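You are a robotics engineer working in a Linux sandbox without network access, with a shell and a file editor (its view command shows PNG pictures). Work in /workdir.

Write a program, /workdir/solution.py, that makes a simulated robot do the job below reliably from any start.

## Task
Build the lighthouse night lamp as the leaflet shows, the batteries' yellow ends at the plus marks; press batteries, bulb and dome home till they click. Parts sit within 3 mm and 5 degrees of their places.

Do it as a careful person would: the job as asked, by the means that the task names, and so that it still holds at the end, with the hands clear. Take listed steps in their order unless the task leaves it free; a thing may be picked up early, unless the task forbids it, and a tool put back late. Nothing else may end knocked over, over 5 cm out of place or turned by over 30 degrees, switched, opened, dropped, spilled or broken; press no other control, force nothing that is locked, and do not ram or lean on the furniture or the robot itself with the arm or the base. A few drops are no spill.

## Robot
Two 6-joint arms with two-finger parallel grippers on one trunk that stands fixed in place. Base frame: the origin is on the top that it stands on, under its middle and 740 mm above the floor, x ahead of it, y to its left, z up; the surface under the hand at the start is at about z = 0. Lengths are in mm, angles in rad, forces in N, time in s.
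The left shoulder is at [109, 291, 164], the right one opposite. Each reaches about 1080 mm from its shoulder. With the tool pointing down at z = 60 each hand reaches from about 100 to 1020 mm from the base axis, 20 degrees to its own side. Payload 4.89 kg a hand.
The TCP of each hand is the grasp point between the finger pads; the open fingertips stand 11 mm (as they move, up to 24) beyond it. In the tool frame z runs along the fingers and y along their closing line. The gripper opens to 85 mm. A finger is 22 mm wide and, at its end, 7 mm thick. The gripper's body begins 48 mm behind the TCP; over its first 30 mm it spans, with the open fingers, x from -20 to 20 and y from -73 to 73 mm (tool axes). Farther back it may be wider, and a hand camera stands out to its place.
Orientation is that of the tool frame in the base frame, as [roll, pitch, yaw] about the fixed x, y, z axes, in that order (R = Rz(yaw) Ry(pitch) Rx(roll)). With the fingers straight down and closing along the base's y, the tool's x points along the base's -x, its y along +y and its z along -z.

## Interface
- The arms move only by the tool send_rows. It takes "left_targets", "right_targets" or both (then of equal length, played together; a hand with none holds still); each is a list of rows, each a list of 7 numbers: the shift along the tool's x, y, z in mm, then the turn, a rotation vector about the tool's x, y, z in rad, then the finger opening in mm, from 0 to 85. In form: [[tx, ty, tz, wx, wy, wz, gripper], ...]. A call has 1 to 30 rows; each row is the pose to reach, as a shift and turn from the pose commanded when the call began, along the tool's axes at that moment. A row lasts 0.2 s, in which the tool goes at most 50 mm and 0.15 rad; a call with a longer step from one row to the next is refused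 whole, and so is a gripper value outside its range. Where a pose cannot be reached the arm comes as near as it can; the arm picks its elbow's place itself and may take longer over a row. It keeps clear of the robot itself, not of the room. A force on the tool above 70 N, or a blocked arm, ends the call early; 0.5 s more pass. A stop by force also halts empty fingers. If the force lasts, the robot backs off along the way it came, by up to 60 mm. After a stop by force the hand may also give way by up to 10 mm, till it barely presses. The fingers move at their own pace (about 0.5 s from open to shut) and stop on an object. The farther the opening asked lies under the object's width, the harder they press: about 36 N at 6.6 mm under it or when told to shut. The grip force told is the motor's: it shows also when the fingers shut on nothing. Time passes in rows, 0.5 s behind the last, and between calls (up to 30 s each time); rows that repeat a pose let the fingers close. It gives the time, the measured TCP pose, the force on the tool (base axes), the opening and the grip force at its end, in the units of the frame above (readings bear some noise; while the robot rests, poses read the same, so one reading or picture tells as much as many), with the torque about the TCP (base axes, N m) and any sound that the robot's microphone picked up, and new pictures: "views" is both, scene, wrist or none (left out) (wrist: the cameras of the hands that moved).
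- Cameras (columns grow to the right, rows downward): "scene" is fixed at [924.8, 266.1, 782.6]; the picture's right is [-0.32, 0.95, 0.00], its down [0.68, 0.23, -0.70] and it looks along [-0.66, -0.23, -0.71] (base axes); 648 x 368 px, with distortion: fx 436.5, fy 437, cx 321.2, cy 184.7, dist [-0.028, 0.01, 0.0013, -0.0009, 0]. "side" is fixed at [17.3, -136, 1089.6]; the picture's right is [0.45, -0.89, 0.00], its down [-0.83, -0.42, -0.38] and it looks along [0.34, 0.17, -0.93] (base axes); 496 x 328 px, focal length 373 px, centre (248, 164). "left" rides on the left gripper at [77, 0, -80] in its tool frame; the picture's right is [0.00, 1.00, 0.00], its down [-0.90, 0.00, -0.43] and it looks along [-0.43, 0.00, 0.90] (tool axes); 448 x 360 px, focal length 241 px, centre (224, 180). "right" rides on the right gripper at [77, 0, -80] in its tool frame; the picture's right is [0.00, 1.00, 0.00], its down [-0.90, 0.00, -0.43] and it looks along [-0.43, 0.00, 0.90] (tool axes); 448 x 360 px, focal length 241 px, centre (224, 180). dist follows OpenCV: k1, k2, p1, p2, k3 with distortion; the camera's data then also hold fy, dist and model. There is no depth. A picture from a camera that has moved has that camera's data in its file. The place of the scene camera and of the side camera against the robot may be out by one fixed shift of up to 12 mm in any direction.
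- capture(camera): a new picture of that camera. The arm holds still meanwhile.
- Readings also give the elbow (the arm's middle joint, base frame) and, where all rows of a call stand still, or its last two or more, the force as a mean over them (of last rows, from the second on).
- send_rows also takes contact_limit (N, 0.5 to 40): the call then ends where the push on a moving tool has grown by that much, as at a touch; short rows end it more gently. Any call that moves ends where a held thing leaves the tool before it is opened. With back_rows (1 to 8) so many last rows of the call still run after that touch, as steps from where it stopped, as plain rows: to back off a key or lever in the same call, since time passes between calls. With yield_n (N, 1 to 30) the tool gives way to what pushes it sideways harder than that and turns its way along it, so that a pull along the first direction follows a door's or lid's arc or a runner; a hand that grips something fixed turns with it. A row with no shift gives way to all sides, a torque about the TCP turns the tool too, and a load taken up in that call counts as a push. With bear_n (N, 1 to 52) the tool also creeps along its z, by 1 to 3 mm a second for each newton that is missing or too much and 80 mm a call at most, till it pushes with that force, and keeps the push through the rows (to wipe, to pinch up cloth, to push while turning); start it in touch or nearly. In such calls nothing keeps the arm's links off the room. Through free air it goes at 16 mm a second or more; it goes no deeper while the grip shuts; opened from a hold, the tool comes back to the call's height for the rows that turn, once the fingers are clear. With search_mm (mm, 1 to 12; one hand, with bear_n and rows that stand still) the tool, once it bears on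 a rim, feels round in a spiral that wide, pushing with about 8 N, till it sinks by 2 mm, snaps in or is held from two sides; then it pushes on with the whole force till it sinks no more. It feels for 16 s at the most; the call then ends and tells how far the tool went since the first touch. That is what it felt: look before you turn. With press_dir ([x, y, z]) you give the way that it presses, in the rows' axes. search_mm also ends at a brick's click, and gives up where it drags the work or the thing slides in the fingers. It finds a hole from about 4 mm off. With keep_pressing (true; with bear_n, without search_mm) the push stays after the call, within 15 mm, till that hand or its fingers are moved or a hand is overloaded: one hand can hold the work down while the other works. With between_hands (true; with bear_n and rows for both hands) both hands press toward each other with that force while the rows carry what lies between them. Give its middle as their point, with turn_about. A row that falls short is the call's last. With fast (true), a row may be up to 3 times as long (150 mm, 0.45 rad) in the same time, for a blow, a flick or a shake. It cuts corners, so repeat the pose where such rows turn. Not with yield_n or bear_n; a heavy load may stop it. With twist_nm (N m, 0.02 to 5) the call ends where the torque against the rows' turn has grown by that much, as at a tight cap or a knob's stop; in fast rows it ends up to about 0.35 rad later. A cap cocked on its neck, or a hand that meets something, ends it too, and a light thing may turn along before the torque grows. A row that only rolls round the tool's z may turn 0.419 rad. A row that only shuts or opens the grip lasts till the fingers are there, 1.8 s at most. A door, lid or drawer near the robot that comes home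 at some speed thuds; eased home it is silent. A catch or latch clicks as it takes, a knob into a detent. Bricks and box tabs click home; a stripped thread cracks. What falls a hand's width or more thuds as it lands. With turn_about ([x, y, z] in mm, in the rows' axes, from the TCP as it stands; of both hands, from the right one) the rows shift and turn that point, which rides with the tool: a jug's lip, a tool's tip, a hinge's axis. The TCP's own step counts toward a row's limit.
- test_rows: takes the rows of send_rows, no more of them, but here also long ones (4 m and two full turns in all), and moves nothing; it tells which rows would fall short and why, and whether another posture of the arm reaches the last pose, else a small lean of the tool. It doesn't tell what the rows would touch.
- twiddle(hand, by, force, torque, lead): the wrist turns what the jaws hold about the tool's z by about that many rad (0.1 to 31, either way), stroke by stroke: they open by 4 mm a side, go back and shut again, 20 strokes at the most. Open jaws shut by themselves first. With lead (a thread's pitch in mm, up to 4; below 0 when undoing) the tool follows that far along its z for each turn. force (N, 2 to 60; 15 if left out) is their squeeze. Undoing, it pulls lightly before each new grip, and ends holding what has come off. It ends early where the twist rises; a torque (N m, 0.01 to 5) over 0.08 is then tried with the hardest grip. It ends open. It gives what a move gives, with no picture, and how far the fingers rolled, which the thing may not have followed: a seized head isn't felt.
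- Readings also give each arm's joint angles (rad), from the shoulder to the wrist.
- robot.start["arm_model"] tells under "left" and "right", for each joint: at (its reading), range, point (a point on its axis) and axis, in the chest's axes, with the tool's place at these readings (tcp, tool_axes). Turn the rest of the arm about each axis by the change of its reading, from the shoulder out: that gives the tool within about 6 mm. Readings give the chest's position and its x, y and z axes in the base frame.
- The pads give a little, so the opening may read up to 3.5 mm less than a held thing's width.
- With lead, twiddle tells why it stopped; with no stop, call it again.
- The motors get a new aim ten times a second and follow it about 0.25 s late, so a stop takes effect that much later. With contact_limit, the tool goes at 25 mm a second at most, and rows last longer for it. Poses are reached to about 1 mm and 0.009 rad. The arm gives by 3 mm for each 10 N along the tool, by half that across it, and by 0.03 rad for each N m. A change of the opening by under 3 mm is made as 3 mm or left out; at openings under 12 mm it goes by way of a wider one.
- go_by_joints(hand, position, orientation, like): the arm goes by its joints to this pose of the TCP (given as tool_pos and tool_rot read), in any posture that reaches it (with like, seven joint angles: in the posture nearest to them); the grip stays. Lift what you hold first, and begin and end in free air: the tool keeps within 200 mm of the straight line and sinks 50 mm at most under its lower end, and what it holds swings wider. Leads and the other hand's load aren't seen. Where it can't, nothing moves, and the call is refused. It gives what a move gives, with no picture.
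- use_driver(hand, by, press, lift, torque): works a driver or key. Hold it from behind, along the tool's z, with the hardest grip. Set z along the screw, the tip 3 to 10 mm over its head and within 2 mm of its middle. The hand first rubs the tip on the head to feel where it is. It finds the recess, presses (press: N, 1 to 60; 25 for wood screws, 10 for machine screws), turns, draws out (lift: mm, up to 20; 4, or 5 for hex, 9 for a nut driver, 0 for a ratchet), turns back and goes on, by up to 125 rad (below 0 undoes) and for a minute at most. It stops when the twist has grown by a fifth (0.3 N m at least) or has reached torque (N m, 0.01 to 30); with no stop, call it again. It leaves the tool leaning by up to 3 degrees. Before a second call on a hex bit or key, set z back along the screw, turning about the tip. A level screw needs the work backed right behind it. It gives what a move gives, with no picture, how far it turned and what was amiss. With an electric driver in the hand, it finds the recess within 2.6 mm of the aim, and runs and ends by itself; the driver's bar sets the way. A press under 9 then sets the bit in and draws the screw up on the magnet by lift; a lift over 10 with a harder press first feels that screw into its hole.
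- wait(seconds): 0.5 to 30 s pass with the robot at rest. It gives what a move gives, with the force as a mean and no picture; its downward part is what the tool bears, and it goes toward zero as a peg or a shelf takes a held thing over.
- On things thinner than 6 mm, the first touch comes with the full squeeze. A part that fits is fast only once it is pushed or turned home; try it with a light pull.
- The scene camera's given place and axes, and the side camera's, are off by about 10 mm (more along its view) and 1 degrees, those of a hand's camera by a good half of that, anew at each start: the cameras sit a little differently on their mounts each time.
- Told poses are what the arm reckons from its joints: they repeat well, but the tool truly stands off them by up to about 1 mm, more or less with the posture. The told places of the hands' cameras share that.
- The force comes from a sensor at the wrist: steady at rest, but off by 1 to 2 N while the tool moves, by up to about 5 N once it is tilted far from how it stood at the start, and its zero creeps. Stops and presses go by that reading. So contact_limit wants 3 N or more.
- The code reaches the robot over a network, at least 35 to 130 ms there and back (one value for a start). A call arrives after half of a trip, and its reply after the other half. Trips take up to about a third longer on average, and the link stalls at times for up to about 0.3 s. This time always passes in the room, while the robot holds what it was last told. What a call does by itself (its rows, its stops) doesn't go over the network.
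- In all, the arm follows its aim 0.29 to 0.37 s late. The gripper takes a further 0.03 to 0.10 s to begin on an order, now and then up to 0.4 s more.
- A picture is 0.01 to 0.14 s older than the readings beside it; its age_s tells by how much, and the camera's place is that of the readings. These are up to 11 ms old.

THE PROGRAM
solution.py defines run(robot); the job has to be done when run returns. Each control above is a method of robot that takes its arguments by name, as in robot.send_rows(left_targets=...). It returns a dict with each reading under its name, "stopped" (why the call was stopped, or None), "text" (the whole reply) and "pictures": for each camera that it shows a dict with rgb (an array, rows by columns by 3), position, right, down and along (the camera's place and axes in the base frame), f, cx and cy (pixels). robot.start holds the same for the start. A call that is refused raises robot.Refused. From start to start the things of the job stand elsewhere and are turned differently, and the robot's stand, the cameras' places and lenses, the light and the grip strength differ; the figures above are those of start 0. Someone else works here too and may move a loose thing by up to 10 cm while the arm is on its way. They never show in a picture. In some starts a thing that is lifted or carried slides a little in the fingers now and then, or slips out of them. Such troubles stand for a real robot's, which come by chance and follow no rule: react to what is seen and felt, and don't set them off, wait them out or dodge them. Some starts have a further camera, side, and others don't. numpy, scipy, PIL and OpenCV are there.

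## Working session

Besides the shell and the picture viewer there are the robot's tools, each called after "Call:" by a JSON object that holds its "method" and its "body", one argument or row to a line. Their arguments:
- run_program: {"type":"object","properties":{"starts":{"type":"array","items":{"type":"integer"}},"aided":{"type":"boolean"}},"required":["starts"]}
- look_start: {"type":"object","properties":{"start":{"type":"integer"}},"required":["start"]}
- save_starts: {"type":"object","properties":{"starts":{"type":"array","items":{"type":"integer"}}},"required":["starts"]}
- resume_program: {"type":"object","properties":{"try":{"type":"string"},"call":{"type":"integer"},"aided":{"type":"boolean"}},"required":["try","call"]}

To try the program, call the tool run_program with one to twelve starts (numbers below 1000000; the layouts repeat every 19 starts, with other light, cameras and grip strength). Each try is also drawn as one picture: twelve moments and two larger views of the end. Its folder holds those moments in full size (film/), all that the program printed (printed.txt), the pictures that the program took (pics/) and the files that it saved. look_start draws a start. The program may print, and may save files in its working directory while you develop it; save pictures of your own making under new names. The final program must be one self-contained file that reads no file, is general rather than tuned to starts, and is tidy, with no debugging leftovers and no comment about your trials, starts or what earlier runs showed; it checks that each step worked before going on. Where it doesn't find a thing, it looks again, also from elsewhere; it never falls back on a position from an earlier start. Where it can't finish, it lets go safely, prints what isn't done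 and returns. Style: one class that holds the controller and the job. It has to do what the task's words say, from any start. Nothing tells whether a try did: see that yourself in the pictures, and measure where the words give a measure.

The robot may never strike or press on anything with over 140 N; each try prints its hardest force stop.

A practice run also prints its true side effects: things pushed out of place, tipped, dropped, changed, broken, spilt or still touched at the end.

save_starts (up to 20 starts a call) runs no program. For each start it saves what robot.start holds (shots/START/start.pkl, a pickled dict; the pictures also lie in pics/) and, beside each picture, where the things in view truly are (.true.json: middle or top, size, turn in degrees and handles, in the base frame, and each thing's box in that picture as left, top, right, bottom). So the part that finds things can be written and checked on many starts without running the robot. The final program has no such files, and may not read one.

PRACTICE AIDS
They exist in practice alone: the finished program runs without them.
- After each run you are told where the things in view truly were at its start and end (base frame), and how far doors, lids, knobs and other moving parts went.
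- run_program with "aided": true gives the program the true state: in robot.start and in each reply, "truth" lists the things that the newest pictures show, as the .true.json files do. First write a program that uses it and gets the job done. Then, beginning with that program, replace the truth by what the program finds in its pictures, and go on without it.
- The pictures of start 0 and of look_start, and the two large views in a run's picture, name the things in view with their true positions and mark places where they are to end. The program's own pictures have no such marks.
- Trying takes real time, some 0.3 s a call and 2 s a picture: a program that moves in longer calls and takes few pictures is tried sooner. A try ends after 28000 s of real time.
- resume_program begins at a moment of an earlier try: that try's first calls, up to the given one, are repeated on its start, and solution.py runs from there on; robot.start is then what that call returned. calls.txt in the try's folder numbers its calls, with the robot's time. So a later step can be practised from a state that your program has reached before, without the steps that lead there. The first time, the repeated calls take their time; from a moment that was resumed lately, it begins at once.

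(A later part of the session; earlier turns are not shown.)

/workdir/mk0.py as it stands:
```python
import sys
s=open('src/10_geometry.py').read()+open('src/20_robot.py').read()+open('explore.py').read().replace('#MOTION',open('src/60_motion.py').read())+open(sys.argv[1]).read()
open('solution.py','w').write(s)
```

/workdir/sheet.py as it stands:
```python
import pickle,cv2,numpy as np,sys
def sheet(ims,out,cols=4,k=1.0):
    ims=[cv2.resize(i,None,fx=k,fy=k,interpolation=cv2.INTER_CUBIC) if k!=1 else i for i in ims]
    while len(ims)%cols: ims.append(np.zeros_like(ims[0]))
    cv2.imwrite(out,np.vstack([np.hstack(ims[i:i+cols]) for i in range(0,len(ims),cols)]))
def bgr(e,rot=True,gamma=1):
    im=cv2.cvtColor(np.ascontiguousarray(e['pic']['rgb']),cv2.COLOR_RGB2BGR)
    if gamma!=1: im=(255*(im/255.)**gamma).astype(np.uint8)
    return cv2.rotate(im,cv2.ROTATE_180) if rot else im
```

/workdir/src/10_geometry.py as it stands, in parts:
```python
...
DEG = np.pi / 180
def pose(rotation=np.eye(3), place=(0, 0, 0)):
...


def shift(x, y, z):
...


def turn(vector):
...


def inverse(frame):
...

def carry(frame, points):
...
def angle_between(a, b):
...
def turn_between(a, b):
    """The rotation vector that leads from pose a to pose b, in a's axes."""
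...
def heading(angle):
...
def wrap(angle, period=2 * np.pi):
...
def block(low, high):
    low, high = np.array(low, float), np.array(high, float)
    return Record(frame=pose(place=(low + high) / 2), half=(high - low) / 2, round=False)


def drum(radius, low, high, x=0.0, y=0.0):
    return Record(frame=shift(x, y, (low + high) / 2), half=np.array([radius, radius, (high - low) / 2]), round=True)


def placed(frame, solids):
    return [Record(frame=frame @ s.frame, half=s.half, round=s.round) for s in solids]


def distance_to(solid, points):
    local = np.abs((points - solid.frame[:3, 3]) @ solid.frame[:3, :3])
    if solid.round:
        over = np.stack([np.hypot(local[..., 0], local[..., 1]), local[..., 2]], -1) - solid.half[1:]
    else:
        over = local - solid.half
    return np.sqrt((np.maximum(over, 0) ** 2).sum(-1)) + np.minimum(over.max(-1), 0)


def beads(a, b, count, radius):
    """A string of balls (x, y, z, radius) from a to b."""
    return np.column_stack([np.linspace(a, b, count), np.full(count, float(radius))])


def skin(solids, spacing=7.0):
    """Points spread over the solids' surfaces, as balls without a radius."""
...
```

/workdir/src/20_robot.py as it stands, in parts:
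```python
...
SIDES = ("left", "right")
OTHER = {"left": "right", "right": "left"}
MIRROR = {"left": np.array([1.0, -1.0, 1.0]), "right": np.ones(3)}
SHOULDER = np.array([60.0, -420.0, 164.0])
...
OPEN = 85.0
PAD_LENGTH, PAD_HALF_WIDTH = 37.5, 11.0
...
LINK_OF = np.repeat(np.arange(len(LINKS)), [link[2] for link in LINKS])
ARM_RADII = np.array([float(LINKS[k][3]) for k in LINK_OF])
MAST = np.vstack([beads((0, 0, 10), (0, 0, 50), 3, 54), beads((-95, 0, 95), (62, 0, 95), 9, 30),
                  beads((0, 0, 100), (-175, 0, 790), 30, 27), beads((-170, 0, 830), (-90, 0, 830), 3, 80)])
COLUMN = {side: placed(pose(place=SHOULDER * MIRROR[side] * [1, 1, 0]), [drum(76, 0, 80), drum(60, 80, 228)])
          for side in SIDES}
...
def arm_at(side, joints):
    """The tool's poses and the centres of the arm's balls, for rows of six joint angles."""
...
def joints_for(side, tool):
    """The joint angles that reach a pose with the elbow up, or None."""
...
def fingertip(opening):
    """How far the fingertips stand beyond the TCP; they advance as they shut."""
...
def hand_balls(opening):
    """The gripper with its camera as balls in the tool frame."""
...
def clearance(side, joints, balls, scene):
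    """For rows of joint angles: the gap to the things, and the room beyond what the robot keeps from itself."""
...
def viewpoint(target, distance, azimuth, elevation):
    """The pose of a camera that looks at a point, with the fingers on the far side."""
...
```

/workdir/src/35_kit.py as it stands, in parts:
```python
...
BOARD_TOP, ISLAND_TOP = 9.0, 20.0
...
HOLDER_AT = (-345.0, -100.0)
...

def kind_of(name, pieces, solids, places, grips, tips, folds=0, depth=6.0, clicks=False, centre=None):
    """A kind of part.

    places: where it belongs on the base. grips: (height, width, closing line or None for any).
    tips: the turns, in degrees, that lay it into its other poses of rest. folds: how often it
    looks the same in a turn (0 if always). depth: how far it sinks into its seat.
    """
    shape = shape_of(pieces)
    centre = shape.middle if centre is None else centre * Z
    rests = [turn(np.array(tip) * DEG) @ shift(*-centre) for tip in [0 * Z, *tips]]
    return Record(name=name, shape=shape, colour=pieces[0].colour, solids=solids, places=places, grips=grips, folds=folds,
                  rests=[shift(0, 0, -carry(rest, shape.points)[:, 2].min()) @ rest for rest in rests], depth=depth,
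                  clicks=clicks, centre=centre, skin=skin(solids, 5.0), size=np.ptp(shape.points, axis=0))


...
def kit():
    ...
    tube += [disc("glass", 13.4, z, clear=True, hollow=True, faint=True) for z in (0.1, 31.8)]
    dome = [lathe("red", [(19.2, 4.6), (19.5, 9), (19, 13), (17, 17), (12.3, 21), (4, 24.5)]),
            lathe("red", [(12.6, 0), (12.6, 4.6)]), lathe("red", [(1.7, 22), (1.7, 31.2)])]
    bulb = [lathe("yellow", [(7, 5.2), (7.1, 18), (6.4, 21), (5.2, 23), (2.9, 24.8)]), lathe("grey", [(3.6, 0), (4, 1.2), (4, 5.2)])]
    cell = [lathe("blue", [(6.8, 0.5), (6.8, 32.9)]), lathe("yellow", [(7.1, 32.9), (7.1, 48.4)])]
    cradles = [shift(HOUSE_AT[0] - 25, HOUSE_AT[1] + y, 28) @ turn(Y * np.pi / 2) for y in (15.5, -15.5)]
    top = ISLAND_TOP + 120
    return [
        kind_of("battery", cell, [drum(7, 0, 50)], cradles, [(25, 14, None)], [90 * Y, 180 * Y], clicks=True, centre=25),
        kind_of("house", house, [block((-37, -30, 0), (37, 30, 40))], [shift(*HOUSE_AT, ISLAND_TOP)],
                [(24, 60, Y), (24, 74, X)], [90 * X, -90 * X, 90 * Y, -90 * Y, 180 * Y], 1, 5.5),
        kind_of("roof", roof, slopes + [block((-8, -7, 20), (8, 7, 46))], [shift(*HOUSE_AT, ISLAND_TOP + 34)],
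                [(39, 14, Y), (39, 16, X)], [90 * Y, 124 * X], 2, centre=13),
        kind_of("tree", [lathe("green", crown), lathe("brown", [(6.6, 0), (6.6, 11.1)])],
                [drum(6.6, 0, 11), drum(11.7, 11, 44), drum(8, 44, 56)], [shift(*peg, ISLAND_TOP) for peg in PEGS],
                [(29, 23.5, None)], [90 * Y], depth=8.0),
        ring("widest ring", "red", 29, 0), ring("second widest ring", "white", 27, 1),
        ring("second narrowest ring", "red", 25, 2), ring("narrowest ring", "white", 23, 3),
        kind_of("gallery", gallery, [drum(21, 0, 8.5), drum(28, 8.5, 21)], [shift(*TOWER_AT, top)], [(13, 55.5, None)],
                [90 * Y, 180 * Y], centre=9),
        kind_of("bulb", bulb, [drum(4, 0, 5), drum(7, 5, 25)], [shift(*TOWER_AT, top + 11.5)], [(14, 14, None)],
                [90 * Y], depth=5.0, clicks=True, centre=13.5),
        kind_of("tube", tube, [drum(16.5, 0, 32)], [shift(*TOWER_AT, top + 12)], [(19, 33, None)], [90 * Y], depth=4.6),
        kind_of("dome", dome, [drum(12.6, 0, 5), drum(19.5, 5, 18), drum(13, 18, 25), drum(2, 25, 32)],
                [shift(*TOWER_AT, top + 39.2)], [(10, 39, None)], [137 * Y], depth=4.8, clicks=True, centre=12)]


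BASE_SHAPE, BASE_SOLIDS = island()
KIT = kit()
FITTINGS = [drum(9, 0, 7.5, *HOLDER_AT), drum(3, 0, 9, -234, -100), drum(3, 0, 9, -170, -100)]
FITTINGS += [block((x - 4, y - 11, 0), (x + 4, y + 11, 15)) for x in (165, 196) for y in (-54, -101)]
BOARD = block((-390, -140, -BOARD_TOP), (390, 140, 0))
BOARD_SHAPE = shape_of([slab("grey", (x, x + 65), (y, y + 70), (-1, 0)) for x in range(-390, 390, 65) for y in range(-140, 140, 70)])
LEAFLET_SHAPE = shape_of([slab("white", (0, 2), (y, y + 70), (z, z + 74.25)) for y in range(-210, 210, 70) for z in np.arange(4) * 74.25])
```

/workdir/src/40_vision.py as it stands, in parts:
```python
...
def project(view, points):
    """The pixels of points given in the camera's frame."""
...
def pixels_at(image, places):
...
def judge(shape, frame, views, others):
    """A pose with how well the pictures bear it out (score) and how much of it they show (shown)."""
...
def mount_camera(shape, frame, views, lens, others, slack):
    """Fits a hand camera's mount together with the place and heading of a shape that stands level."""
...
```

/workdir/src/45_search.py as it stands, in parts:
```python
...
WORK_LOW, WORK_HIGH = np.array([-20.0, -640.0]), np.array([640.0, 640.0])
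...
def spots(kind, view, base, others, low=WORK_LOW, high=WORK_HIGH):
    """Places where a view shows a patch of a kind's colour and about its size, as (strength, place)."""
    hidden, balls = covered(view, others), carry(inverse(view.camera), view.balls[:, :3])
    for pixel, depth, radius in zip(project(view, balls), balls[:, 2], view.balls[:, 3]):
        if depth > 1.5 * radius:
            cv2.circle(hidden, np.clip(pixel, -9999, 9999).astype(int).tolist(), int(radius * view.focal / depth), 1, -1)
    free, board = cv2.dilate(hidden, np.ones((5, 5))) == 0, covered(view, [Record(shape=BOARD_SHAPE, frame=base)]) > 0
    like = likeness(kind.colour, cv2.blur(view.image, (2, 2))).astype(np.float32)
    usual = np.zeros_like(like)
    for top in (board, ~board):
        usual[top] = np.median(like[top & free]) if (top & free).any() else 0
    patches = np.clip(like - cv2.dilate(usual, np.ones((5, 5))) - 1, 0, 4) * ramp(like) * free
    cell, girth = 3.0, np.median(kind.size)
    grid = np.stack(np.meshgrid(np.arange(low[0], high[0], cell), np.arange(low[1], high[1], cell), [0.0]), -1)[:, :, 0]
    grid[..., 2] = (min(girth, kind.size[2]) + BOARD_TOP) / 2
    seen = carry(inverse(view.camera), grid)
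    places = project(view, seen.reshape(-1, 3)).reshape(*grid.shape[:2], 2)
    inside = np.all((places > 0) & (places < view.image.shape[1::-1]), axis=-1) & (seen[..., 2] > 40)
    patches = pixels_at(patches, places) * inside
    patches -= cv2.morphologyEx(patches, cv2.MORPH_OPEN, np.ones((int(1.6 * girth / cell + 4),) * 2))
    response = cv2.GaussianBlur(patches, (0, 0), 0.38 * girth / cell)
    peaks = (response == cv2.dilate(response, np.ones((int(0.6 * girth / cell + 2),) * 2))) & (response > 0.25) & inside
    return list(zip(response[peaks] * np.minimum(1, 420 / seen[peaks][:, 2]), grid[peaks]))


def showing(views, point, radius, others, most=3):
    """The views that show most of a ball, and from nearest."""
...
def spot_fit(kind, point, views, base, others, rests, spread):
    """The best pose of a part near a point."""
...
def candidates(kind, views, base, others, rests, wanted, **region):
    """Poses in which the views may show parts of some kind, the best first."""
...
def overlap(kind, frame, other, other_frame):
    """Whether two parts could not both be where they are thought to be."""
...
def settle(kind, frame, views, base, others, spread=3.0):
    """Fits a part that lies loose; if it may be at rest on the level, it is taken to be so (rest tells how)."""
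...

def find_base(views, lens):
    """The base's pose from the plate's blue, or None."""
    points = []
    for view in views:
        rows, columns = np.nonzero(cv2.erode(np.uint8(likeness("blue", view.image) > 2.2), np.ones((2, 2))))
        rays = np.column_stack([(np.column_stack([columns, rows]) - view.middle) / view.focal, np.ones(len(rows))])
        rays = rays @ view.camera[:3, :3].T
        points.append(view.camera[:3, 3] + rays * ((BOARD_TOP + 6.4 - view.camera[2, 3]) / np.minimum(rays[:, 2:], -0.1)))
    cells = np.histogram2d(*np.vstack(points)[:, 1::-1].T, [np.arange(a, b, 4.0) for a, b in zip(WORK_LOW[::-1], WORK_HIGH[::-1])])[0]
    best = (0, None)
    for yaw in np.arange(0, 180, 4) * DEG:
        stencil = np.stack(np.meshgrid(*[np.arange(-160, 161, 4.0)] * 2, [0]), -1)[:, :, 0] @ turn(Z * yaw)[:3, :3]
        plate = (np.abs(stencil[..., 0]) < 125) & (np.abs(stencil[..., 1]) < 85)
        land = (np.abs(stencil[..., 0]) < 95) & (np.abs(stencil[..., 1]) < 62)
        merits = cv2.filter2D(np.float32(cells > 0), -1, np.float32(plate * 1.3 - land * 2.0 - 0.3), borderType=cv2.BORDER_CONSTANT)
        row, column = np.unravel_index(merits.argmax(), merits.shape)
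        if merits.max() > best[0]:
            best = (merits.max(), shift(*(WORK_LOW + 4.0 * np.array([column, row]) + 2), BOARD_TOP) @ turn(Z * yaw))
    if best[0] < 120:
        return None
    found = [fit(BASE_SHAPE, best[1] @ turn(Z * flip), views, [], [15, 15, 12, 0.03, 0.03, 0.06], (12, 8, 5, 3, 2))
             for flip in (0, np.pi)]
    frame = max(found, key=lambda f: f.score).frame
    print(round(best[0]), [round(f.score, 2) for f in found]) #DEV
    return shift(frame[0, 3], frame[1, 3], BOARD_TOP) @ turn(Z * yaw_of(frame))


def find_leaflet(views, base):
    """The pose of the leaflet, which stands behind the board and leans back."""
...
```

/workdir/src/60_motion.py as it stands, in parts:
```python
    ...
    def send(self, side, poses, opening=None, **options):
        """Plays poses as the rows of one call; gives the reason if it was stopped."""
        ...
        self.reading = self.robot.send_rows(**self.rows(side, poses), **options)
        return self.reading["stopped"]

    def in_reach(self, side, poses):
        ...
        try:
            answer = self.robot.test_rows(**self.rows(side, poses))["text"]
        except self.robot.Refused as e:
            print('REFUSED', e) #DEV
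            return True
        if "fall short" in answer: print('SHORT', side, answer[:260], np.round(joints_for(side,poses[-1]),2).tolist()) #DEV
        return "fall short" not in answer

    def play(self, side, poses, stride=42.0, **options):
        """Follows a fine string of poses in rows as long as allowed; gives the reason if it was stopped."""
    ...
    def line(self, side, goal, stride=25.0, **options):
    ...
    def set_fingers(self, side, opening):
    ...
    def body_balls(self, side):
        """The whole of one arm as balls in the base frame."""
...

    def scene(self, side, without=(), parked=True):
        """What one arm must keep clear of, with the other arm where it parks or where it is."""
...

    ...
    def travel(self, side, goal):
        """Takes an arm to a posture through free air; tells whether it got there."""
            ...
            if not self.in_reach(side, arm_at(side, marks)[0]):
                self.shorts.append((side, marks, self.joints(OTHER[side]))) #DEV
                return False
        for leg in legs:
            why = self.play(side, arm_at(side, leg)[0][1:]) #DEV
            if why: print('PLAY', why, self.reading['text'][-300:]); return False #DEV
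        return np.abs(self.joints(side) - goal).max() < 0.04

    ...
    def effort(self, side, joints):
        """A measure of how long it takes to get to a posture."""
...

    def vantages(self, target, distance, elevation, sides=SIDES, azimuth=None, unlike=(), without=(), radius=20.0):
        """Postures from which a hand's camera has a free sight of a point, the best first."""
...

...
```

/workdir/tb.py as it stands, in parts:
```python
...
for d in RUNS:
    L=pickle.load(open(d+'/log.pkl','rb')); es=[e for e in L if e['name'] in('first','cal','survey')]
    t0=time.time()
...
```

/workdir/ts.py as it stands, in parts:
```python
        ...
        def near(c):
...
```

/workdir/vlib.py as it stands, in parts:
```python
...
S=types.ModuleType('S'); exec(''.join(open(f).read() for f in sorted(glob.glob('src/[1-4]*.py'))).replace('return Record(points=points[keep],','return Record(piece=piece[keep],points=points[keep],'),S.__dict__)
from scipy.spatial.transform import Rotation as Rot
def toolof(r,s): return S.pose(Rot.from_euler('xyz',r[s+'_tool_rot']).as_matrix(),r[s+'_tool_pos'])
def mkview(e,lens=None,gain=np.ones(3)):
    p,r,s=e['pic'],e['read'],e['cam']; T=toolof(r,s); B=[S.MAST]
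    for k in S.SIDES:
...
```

View /workdir/v/a.png

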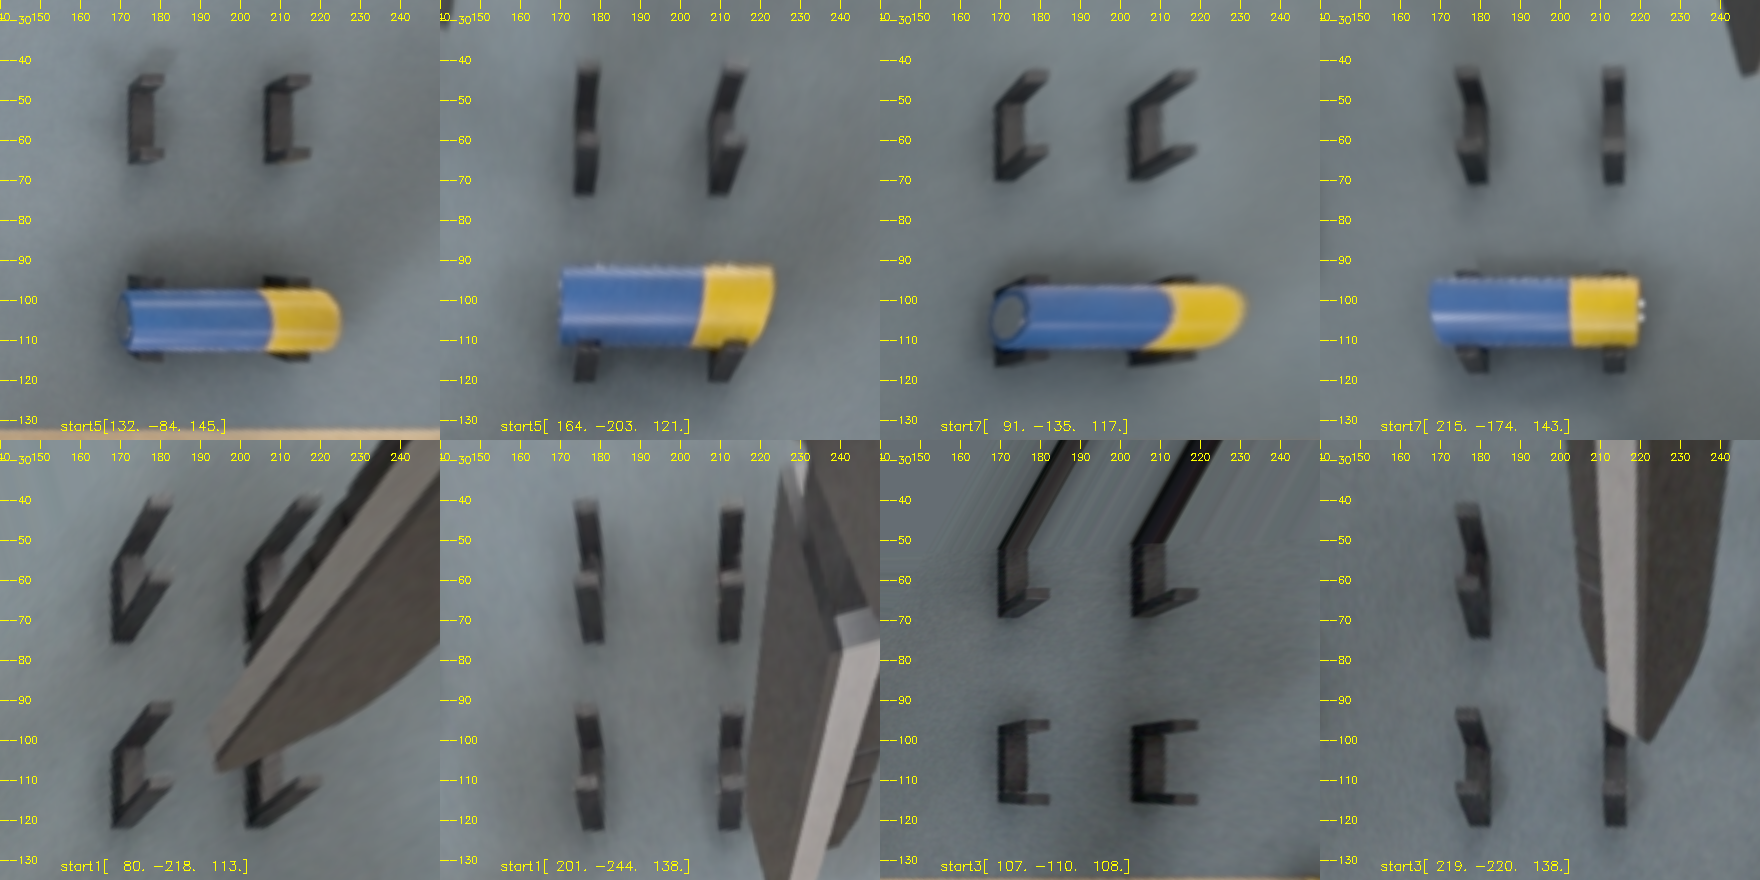

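```bash
cd /workdir && cat > tmp.py <<'EOF'
from vlib import *
cal=pickle.load(open('cal.pkl','rb'))
ims=[]
for d in ('runs/010_start1','runs/010_start3','runs/010_start16','runs/010_start6'):
    L=pickle.load(open(d+'/log.pkl','rb'))
    V=[mkview(e,cal[d,e['cam']]['lens'],cal[d,e['cam']]['gain']) for e in L]; B=cal[d,'left']['F']
    for tgt in ((-345,-100,0),(-200,-100,0)):
      p=S.carry(B,tgt); x0=tgt[0]-45; y0=-70
      for v in S.showing(V,p,15,[],2)[:2 if tgt[0]<-300 else 1]:
        g=np.stack(np.meshgrid(np.arange(x0,x0+90,.25),np.arange(y0,y0-60,-.25),[0]),-1)[:,:,0]
        q=S.project(v,S.carry(S.inverse(v.camera)@B,g.reshape(-1,3))).reshape(*g.shape[:2],2)
        im=np.clip(255*(S.pixels_at(v.image,q)[...,::-1]/255)**.7,0,255).astype(np.uint8).copy()
        for x in range(x0+5,x0+90,10): cv2.line(im,((x-x0)*4,0),((x-x0)*4,8),(0,255,255)); cv2.putText(im,str(x),((x-x0)*4-14,20),0,.3,(0,255,255))
        for y in range(y0-10,y0-60,-10): cv2.line(im,(0,(y0-y)*4),(8,(y0-y)*4),(0,255,255)); cv2.putText(im,str(y),(9,(y0-y)*4+3),0,.33,(0,255,255))
        cv2.putText(im,d[9:]+str(np.round(S.carry(S.inverse(B),v.camera[:3,3]))),(60,230),0,.45,(0,255,255))
        for f in S.FITTINGS[:3]:
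            for z in (0,2*f.half[2]):
                P=S.carry(B,[f.frame[:3,3]*[1,1,0]+f.half[0]*S.heading(a)+z*S.Z for a in np.arange(0,6.28,.5)]); c=v.camera[:3,3]; P=S.carry(S.inverse(B),c+(P-c)*((9-c[2])/(P[:,2:]-c[2])))
                for x,y,_ in P: cv2.circle(im,(int((x-x0)*4),int((y0-y)*4)),1,(0,255,0) if z else (0,0,255),-1)
        ims.append(im)
sheet(ims,'v/a.png',4)
EOF
python3 tmp.py
```

```text
(no output)
```

View /workdir/v/a.png

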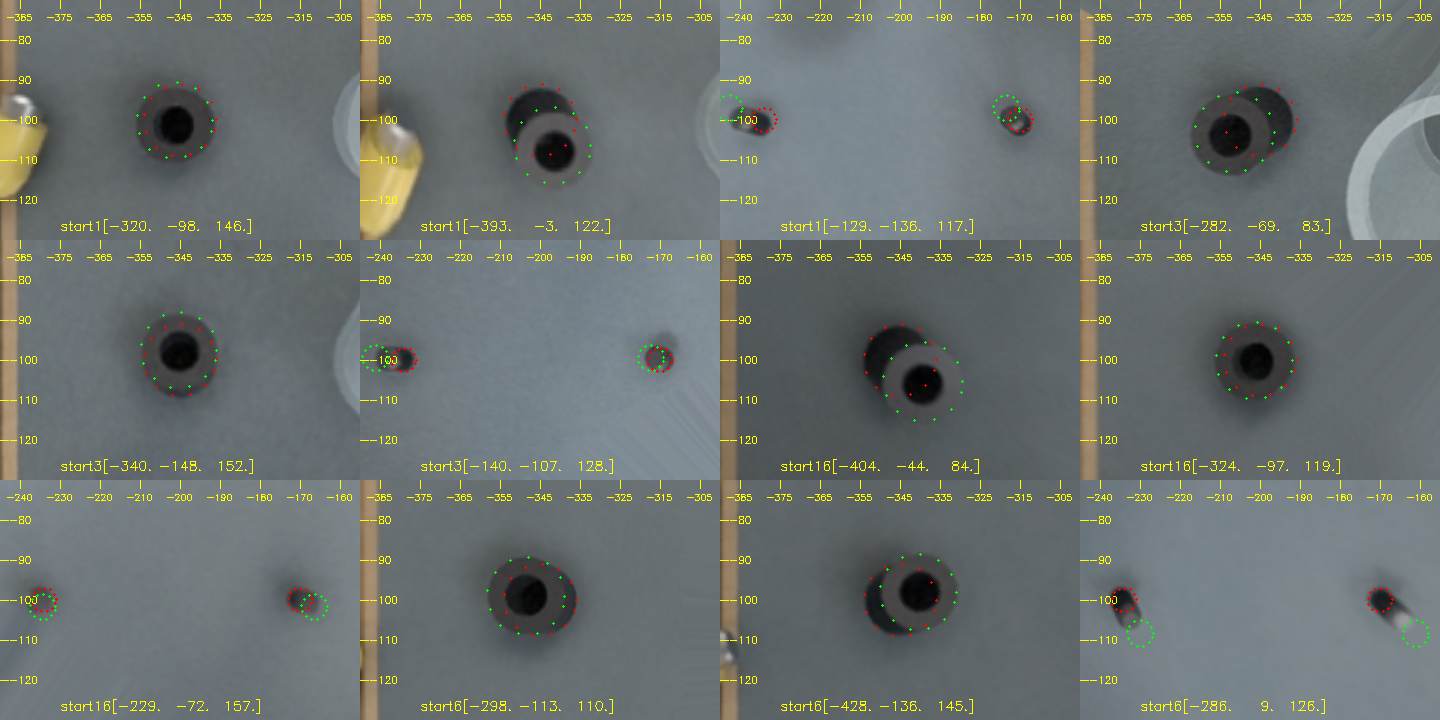

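```bash
cd /workdir && python3 - <<'EOF'
s=open('src/35_kit.py').read()
s=s.replace('''FITTINGS = [drum(9, 0, 7.5, *HOLDER_AT), drum(3, 0, 9, -234, -100), drum(3, 0, 9, -170, -100)]
FITTINGS += [block((x - 4, y - 11, 0), (x + 4, y + 11, 15)) for x in (165, 196) for y in (-54, -101)]
BOARD = block((-390, -140, -BOARD_TOP), (390, 140, 0))
''','''BOARD_SOLIDS = [block((-390, -140, -BOARD_TOP), (390, 140, 0)), block((-132, -92, 0), (132, 92, 7)),
                drum(9, 0, 8, *HOLDER_AT), drum(3, 0, 8, -235, -100), drum(3, 0, 8, -170, -100)]
BOARD_SOLIDS += [block((x - 2.5, y - 10.5, 0), (x + 2.5, y + 10.5, 15)) for x in (177, 213) for y in (-57, -105)]
LEAFLET_SOLIDS = [block((-4, -214, -30), (150, 214, 300))]
''')
s=s.replace('[(25, 14, None)], [90 * Y, 180 * Y], clicks','[(25, 14, None), (25, 50, Z)], [90 * Y, 180 * Y], clicks')
s=s.replace('[drum(21, 0, 8.5), drum(28, 8.5, 21)]','[drum(21, 0, 8.5), drum(27.6, 8.5, 12), drum(13.2, 12, 16.6), drum(28, 12, 21, bore=25)]')
s=s.replace('[(14, 14, None)]','[(14, 14, None), (16.5, 14, None), (19, 14, None)]').replace('[(19, 33, None)]','[(19, 33, None), (23, 33, None)]')
open('src/35_kit.py','w').write(s)
s=open('src/10_geometry.py').read()
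s=s.replace('''half=(high - low) / 2, round=False)''','''half=(high - low) / 2, round=False, bore=0.0)''')
s=s.replace('''def drum(radius, low, high, x=0.0, y=0.0):
    return Record(frame=shift(x, y, (low + high) / 2), half=np.array([radius, radius, (high - low) / 2]), round=True)''','''def drum(radius, low, high, x=0.0, y=0.0, bore=-np.inf):
    return Record(frame=shift(x, y, (low + high) / 2), half=np.array([radius, radius, (high - low) / 2]), round=True, bore=bore)''')
s=s.replace('half=s.half, round=s.round) for','half=s.half, round=s.round, bore=s.bore) for')
s=s.replace('''        over = np.stack([np.hypot(local[..., 0], local[..., 1]), local[..., 2]], -1) - solid.half[1:]''','''        out = np.hypot(local[..., 0], local[..., 1])
        over = np.stack([np.maximum(out - solid.half[0], solid.bore - out), local[..., 2] - solid.half[2]], -1)''')
s=s.replace('''def beads(''','''def top_of(solid):
    return solid.frame[2, 3] + np.abs(solid.frame[2, :3]) @ solid.half


def beads(''')
open('src/10_geometry.py','w').write(s)
s=open('src/45_search.py').read()
s=s.replace('def find_base(views, lens):','def find_base(views):').replace('    print(round(best[0]), [round(f.score, 2) for f in found]) #DEV\n','')
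s=s.replace('np.ones((5, 5))) - 1, 0, 4)','np.ones((5, 5))) - 0.6, 0, 4)')
open('src/45_search.py','w').write(s)
EOF
cat > src/48_grips.py <<'EOF'


# ---------------------------------------------------------------------------- ways to hold things

STEEPEST = 63 * DEG
SPINS = [turn(Z * angle * DEG) for angle in range(0, 360, 15)]


def levelled(kind, frame):
    """A pose of a round part, spun about its axis so that its y is level."""
    if kind.folds not in (0, 4) or abs(frame[2, 2]) > (0.9 if kind.folds else 0.9999):
        return frame
    return frame @ turn(Z * np.arctan2(frame[2, 1], frame[2, 0]))


def alike(kind, frame):
    """All poses in which a part looks as it does in this one."""
    return [levelled(kind, frame) @ spin for spin in (SPINS[::len(SPINS) // kind.folds] if kind.folds else SPINS)]


def awkwardness(tool):
    """A cost for a tool that leans or closes askew; infinite if it leans too far."""
    lean = np.arccos(np.clip(-tool[2, 2], -1, 1))
    return np.inf if lean > STEEPEST or abs(tool[2, 1]) > 0.35 else (lean / 0.6) ** 2 + 0.5 * lean + 6 * abs(tool[2, 1])


def grips_on(kind, frame):
    """Ways to take a part as it lies: each has the tool's pose in the part's frame, a width and a cost."""
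    for number, (height, width, line) in enumerate(kind.grips):
        for closing in [spin[:3, 1] for spin in SPINS] if line is None else (line, -line):
            for tilt in np.arange(0, 360, 15) * DEG:
                along = carry(turn(closing * tilt), X if closing[2] else -Z)
                axes = pose(np.column_stack([np.cross(closing, along), closing, along]))
                cost = awkwardness(frame @ axes) + 0.15 * number
                lean = (frame @ axes)[2, 0]
                for inset in (11, 8.5, 7, 5.5, 4) if np.isfinite(cost) else ():
                    # A leaning finger reaches lowest with one corner of its pad.
                    for aside in {0, np.sign(lean) * (PAD_HALF_WIDTH - inset) * (abs(lean) > 0.2)}:
                        yield Record(local=shift(0, 0, height) @ axes @ shift(aside, 0, inset - fingertip(width)),
                                     width=width, cost=cost + 0.08 * (11 - inset) + 0.06 * abs(aside))
EOF
cat > src/50_looking.py <<'EOF'


# ---------------------------------------------------------------------------- the job

SURE, LIKELY = 0.6, 0.42
LOOKOUTS = ((390, 370), (170, 170), (230, -380))


class LampBuilder:
    """Finds the kit's parts with the hand cameras and puts the lamp together."""

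    def __init__(self, robot):
        self.robot, self.reading = robot, robot.start
        self.opening = {side: OPEN for side in SIDES}
        self.gain = {side: np.ones(3, np.float32) for side in SIDES}
        self.lens = {}
        for side in SIDES:
            shot = robot.start["pictures"][side]
            camera = pose(np.column_stack([shot["right"], shot["down"], shot["along"]]), shot["position"])
            self.lens[side] = inverse(self.tool(side)) @ pose(Rotation.from_matrix(camera[:3, :3]).as_matrix(), camera[:3, 3])
        self.base = self.leaflet = self.held = None
        self.parts = [Record(kind=kind, shape=kind.shape, frame=None, rest=None, place=None)
                      for kind in KIT for _ in kind.places]
        self.shunned = []
        self.dev_init() #DEV

    # ------------------------------------------------------------------------ what is where

    def lying(self, without=None):
        """The parts whose places are known and that no hand holds."""
        return [part for part in self.parts
                if part.frame is not None and part is not without and not (self.held and self.held.part is part)]

    def known(self, without=None):
        """The things that may hide others."""
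        fixed = [Record(shape=BASE_SHAPE, frame=self.base), Record(shape=LEAFLET_SHAPE, frame=self.leaflet)]
        return fixed + self.lying(without)

    def obstacles(self, without=None):
        if self.base is None:
            return [block((250, -700, 0), (800, 700, 270))]
        solids = placed(self.base, BOARD_SOLIDS + BASE_SOLIDS) + placed(self.leaflet, LEAFLET_SOLIDS)
        return solids + [solid for part in self.lying(without) for solid in placed(part.frame, part.kind.solids)]

    def hand(self, side):
        """A hand and what it holds, as balls in the tool frame."""
        balls = hand_balls(self.width(side))
        if self.held and self.held.side == side:
            points = carry(self.held.local, self.held.part.kind.skin[::3, :3])
            balls = np.vstack([balls, np.column_stack([points, np.ones(len(points))])])
        return balls

    # ------------------------------------------------------------------------ looking

    def picture(self, side):
        """A view from a hand's camera, with the parts of the robot that may stand in it."""
        self.send(side, [self.tool(side)], views="wrist")
        shot, tool, hand = self.reading["pictures"][side], self.tool(side), hand_balls(self.width(side))
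        hand = hand[(hand[:, 0] < 30) & (hand[:, 2] > -110)]
        balls = [MAST, self.body_balls(OTHER[side]), self.body_balls(side)[:np.sum(LINK_OF < 4)],
                 np.column_stack([carry(tool, hand[:, :3]), hand[:, 3] + 1.2])]
        balls += [beads(SHOULDER * flip * [1, 1, 0], SHOULDER * flip, 7, 70) for flip in MIRROR.values()]
        image = cv2.GaussianBlur(shot["rgb"].astype(np.float32), (0, 0), 0.6) * self.gain[side]
        view = Record(image=image, side=side, tool=tool, camera=tool @ self.lens[side], focal=shot["f"],
                      middle=np.array([shot["cx"], shot["cy"]]) - 0.5, balls=np.vstack(balls), fields={})
        self.dev_view(view, shot) #DEV
        return view

    def get_bearings(self, side):
        """Finds the base, and with it how one hand's camera sits and what it takes for grey; gives the views."""
        views, rough = [], None
        for y in (0, 220, -220):
            views += filter(None, [self.look_at((300, y, 20), 400, 75 * DEG, sides=[side], screens=False)])
            rough = find_base(views) if views else None
            if rough is not None:
                break
        if rough is None:
            raise RuntimeError("the lamp's base is nowhere to be seen")
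        if self.base is None:
            self.base, self.leaflet = rough, find_leaflet(views, rough).frame
        for azimuth, distance, elevation in ((180, 215, 65), (90, 235, 60), (270, 190, 75)):
            views.append(self.look_at(carry(rough, 16 * Z), distance, elevation * DEG, sides=[side], azimuth=azimuth * DEG))
        for spot in LOOKOUTS:
            views.append(self.look_at(np.array([*spot, 10]) * -MIRROR[side] * [-1, 1, -1], 330, 78 * DEG, sides=[side], screens=False))
        views = list(filter(None, views))
        self.base, self.lens[side] = mount_camera(BASE_SHAPE, rough, views, self.lens[side], [], [20, 20, 0.1])
        if judge(BASE_SHAPE, self.base, views, []).score < LIKELY:
            raise RuntimeError(f"the {side} hand's camera does not show the base clearly")
        rock = carry(self.base, [(x, y, ISLAND_TOP) for x in range(-30, 0, 5) for y in range(-40, 60, 8)])
        grey = np.median(np.vstack([pixels_at(view.image, project(view, carry(inverse(view.camera), rock))[None])[0]
                                    for view in showing(views, rock.mean(0), 40, [])]), 0)
        self.gain[side] = np.float32(grey.mean() / grey)
        for view in views:
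            view.image *= self.gain[side]
        return views

    def identify(self, views, least, tumbled=False, **region):
        """Looks for the parts whose places are not known; tells whether all are known now."""
        for kind in KIT:
            missing = [part for part in self.parts if part.kind is kind and part.frame is None]
            rests = kind.rests if tumbled else [kind.rests[k] for k in kind.usual]
            found = candidates(kind, views, self.base, self.known(), rests, len(missing), **region) if missing else []
            for candidate in found:
                if missing and candidate.score >= least and self.has_room(kind, candidate.frame):
                    part = missing.pop()
                    part.frame, part.rest = candidate.frame, None
                    self.dev_part('found', part, candidate) #DEV
        return all(part.frame is not None for part in self.parts)

    def has_room(self, kind, frame, without=None):
        return not any(overlap(kind, frame, part.kind, part.frame) for part in self.lying(without) if part.place is None)

    def comb(self, views):
        """Looks over the whole table from nearer, till all parts are known."""
        rows = [[(x, y, 10) for y in range(-480, 481, 160)][::1 - 2 * (k % 2)] for k, x in enumerate((140, 300, 450))]
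        for spot in itertools.chain(*rows):
            view = self.look_at(spot, 240, 72 * DEG, screens=False)
            if view:
                views.append(view)
                if self.identify([view], SURE, tumbled=True):
                    return True
        return self.identify(views, LIKELY, tumbled=True)

    def survey(self):
        """Finds the base, the leaflet and all parts."""
        for side in SIDES:
            self.line(side, shift(0, 0, max(0, 380 - self.tool(side)[2, 3])) @ self.tool(side), 42)
        views = self.get_bearings("left") + self.get_bearings("right")
        self.leaflet = find_leaflet(views, self.base).frame
        return self.identify(views, SURE) or self.identify(views, LIKELY) or self.comb(views)

    def seek(self, part, near):
        """Finds a part that is no longer where it was."""
        part.frame, views = None, []
        region = dict(low=np.maximum(near[:2] - 190, WORK_LOW), high=np.minimum(near[:2] + 190, WORK_HIGH))
        for elevation in (78, 62, 62):
            view = self.look_at((near[0], near[1], 15), 290, elevation * DEG, unlike=views, screens=False)
            views += [view] if view else []
            if view and self.identify(views, SURE if len(views) < 3 else LIKELY, tumbled=True, **region):
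                return
        if not self.comb(views) and part.frame is None:
            raise RuntimeError(f"the {part.kind.name} is nowhere to be seen")

    def refit(self, part, views, thorough):
        """Brings a loose part's pose up to date; tells whether the views show it about there."""
        kind, others = part.kind, self.known(part)
        starts = [part.frame]
        if thorough:
            starts.append(spot_fit(kind, carry(part.frame, kind.centre), views, self.base, others, kind.rests, 12).frame)
            starts += [starts[-1] @ turn(Z * np.pi)] * (kind.folds == 1)
        found = max((settle(kind, start, views, self.base, others) for start in starts),
                    key=lambda f: f.score + 0.04 * (f.rest is not None))
        self.dev_part('refit' if thorough else '', part, found, views) #DEV
        if found.score < LIKELY or not self.has_room(kind, found.frame, part):
            return False
        part.frame, part.rest = found.frame, found.rest
        return True

    def locate(self, part):
        """Finds exactly how a loose part and its neighbours lie now; gives the views of it."""
        for _ in range(4):
            if part.frame is None:
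                self.seek(part, self.base[:3, 3])
            middle, views = carry(part.frame, part.kind.centre), []
            for elevation in (64, 48):
                view = self.look_at(middle, 110 + 0.9 * part.kind.size.max(), elevation * DEG, unlike=views, without=part)
                views += [view] if view else []
            if views and self.refit(part, views, True):
                if self.check_neighbours(part, views):
                    return views
            else:
                self.seek(part, middle)
        raise RuntimeError(f"the {part.kind.name} cannot be made out")

    def check_neighbours(self, part, views):
        """Follows up the loose parts near one; tells whether they all were where they were thought to be."""
        for other in self.lying(part):
            middle = carry(other.frame, other.kind.centre)
            if other.place is None and np.linalg.norm(middle - part.frame[:3, 3]) < 150:
                seen = showing(views, middle, 0.4 * other.kind.size.max(), self.known(other))
                if seen and judge(other.shape, other.frame, seen, self.known(other)).shown > 0.8 \
                        and not (self.refit(other, seen, False) or self.refit(other, seen, True)):
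                    self.seek(other, middle)
                    return np.linalg.norm(carry(other.frame, other.kind.centre) - middle) < 10
        return True

EOF
python3 - <<'EOF'
s=open('/workdir/src/35_kit.py').read()
s=s.replace("folds=0, depth=6.0, clicks=False, centre=None):","folds=0, depth=6.0, clicks=False, centre=None, usual=(0,)):")
s=s.replace("clicks=clicks, centre=centre,","clicks=clicks, centre=centre, usual=usual,")
s=s.replace("clicks=True, centre=25)","clicks=True, centre=25, usual=[1])").replace("[90 * Y], depth=8.0)","[90 * Y], depth=8.0, usual=[0, 1])").replace("centre=13.5)","centre=13.5, usual=[0, 1])").replace("depth=4.6)","depth=4.6, usual=[0, 1])")
open('/workdir/src/35_kit.py','w').write(s)
s=open('/workdir/src/60_motion.py').read()
s=s.replace("def scene(self, side, without=(), parked=True):","def scene(self, side, without=None, parked=True):")
a=s.index('    def vantages')
s=s[:a]+'''    def vantages(self, target, distance, elevation, sides=SIDES, azimuth=None, unlike=(), without=None, screens=True):
        """Postures from which a hand's camera has a free sight of a point, the best first."""
        found = []
        for side, far, tilt, around in itertools.product(sides, (1, 1.25, 1.6), (0, 12, -12, 25, -25), range(0, 360, 15)):
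            if not 25 * DEG <= elevation + tilt * DEG <= 91 * DEG:
                continue
            camera = viewpoint(target, distance * far, around * DEG, elevation + tilt * DEG)
            joints = joints_for(side, camera @ inverse(self.lens[side]))
            if joints is not None:
                cost = 0.5 * self.effort(side, joints) + 3 * (far - 1) + abs(tilt) / 35
                cost += sum(4 * max(0.0, 0.8 - angle_between(camera[:3, 2], view.camera[:3, 2])) for view in unlike)
                cost += 0 if azimuth is None else 2 * abs(wrap(around * DEG - azimuth))
                found.append((cost, side, joints, camera[:3, 3]))
        scenes, hand = {side: self.scene(side) for side in sides}, hand_balls(OPEN)
        walls = COLUMN["left"] + COLUMN["right"]
        if screens:
            walls = walls + [solid for solid in self.obstacles(without) if top_of(solid) > target[2] + 8]
        share = np.linspace(0.12, 0.95, 25)
        for room in (14, 2):
            for _, side, joints, eye in sorted(found, key=lambda f: f[0]):
                gaps = clearance(side, joints, hand, scenes[side])[0]
                if gaps[0] >= 15 and gaps[1] >= room and not self.is_shunned(side, arm_at(side, joints)[0][0]):
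                    sight, spread = target + share[:, None] * (eye - target), 20 * (1 - share)
                    balls = np.vstack([MAST, np.column_stack([arm_at(side, joints)[1][0], ARM_RADII])])
                    if np.all((cdist(sight, balls[:, :3]) - balls[:, 3]).min(1) > spread) \\
                            and all(np.all(distance_to(solid, sight) > 0.6 * spread) for solid in walls):
                        yield side, joints

    def is_shunned(self, side, tool):
        """Whether a pose is much like one that the arm could not get to."""
        return any(side == other and np.linalg.norm(tool[:3, 3] - bad[:3, 3]) < 45 and np.linalg.norm(turn_between(tool, bad)) < 0.33
                   for other, bad in self.shunned)

    def look_at(self, target, distance, elevation, **wishes):
        """Takes a picture of a point; None if no hand can get a sight of it."""
        for side, joints in itertools.islice(self.vantages(np.array(target, float), distance, elevation, **wishes), 5):
            if self.travel(side, joints):
                if self.width(side) < OPEN - 5:
                    self.set_fingers(side, OPEN)
                return self.picture(side)
            self.shunned.append((side, arm_at(side, joints)[0][0]))
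        return None

'''
s=s.replace("                self.shorts.append((side, marks, self.joints(OTHER[side]))) #DEV\n","")
s=s.replace('''        for leg in legs:
            why = self.play(side, arm_at(side, leg)[0][1:]) #DEV
            if why: print('PLAY', why, self.reading['text'][-300:]); return False #DEV
        return np.abs''','''        if any(self.play(side, arm_at(side, leg)[0][1:]) for leg in legs):
            return False
        return np.abs''')
s=s.replace('''        except self.robot.Refused as e:
            print('REFUSED', e) #DEV
            return True''','''        except self.robot.Refused:
            return True''')
s=s.replace('''print('SHORT', side, answer[:260], np.round(joints_for(side,poses[-1]),2).tolist()) #DEV''','''self.say('SHORT', side, answer[:160]) #DEV''')
s=s.replace('''        return self.reading["stopped"]''','''        self.dev_call(side, options) #DEV
        return self.reading["stopped"]''')
open('/workdir/src/60_motion.py','w').write(s)
EOF
```

```text
(no output)
```

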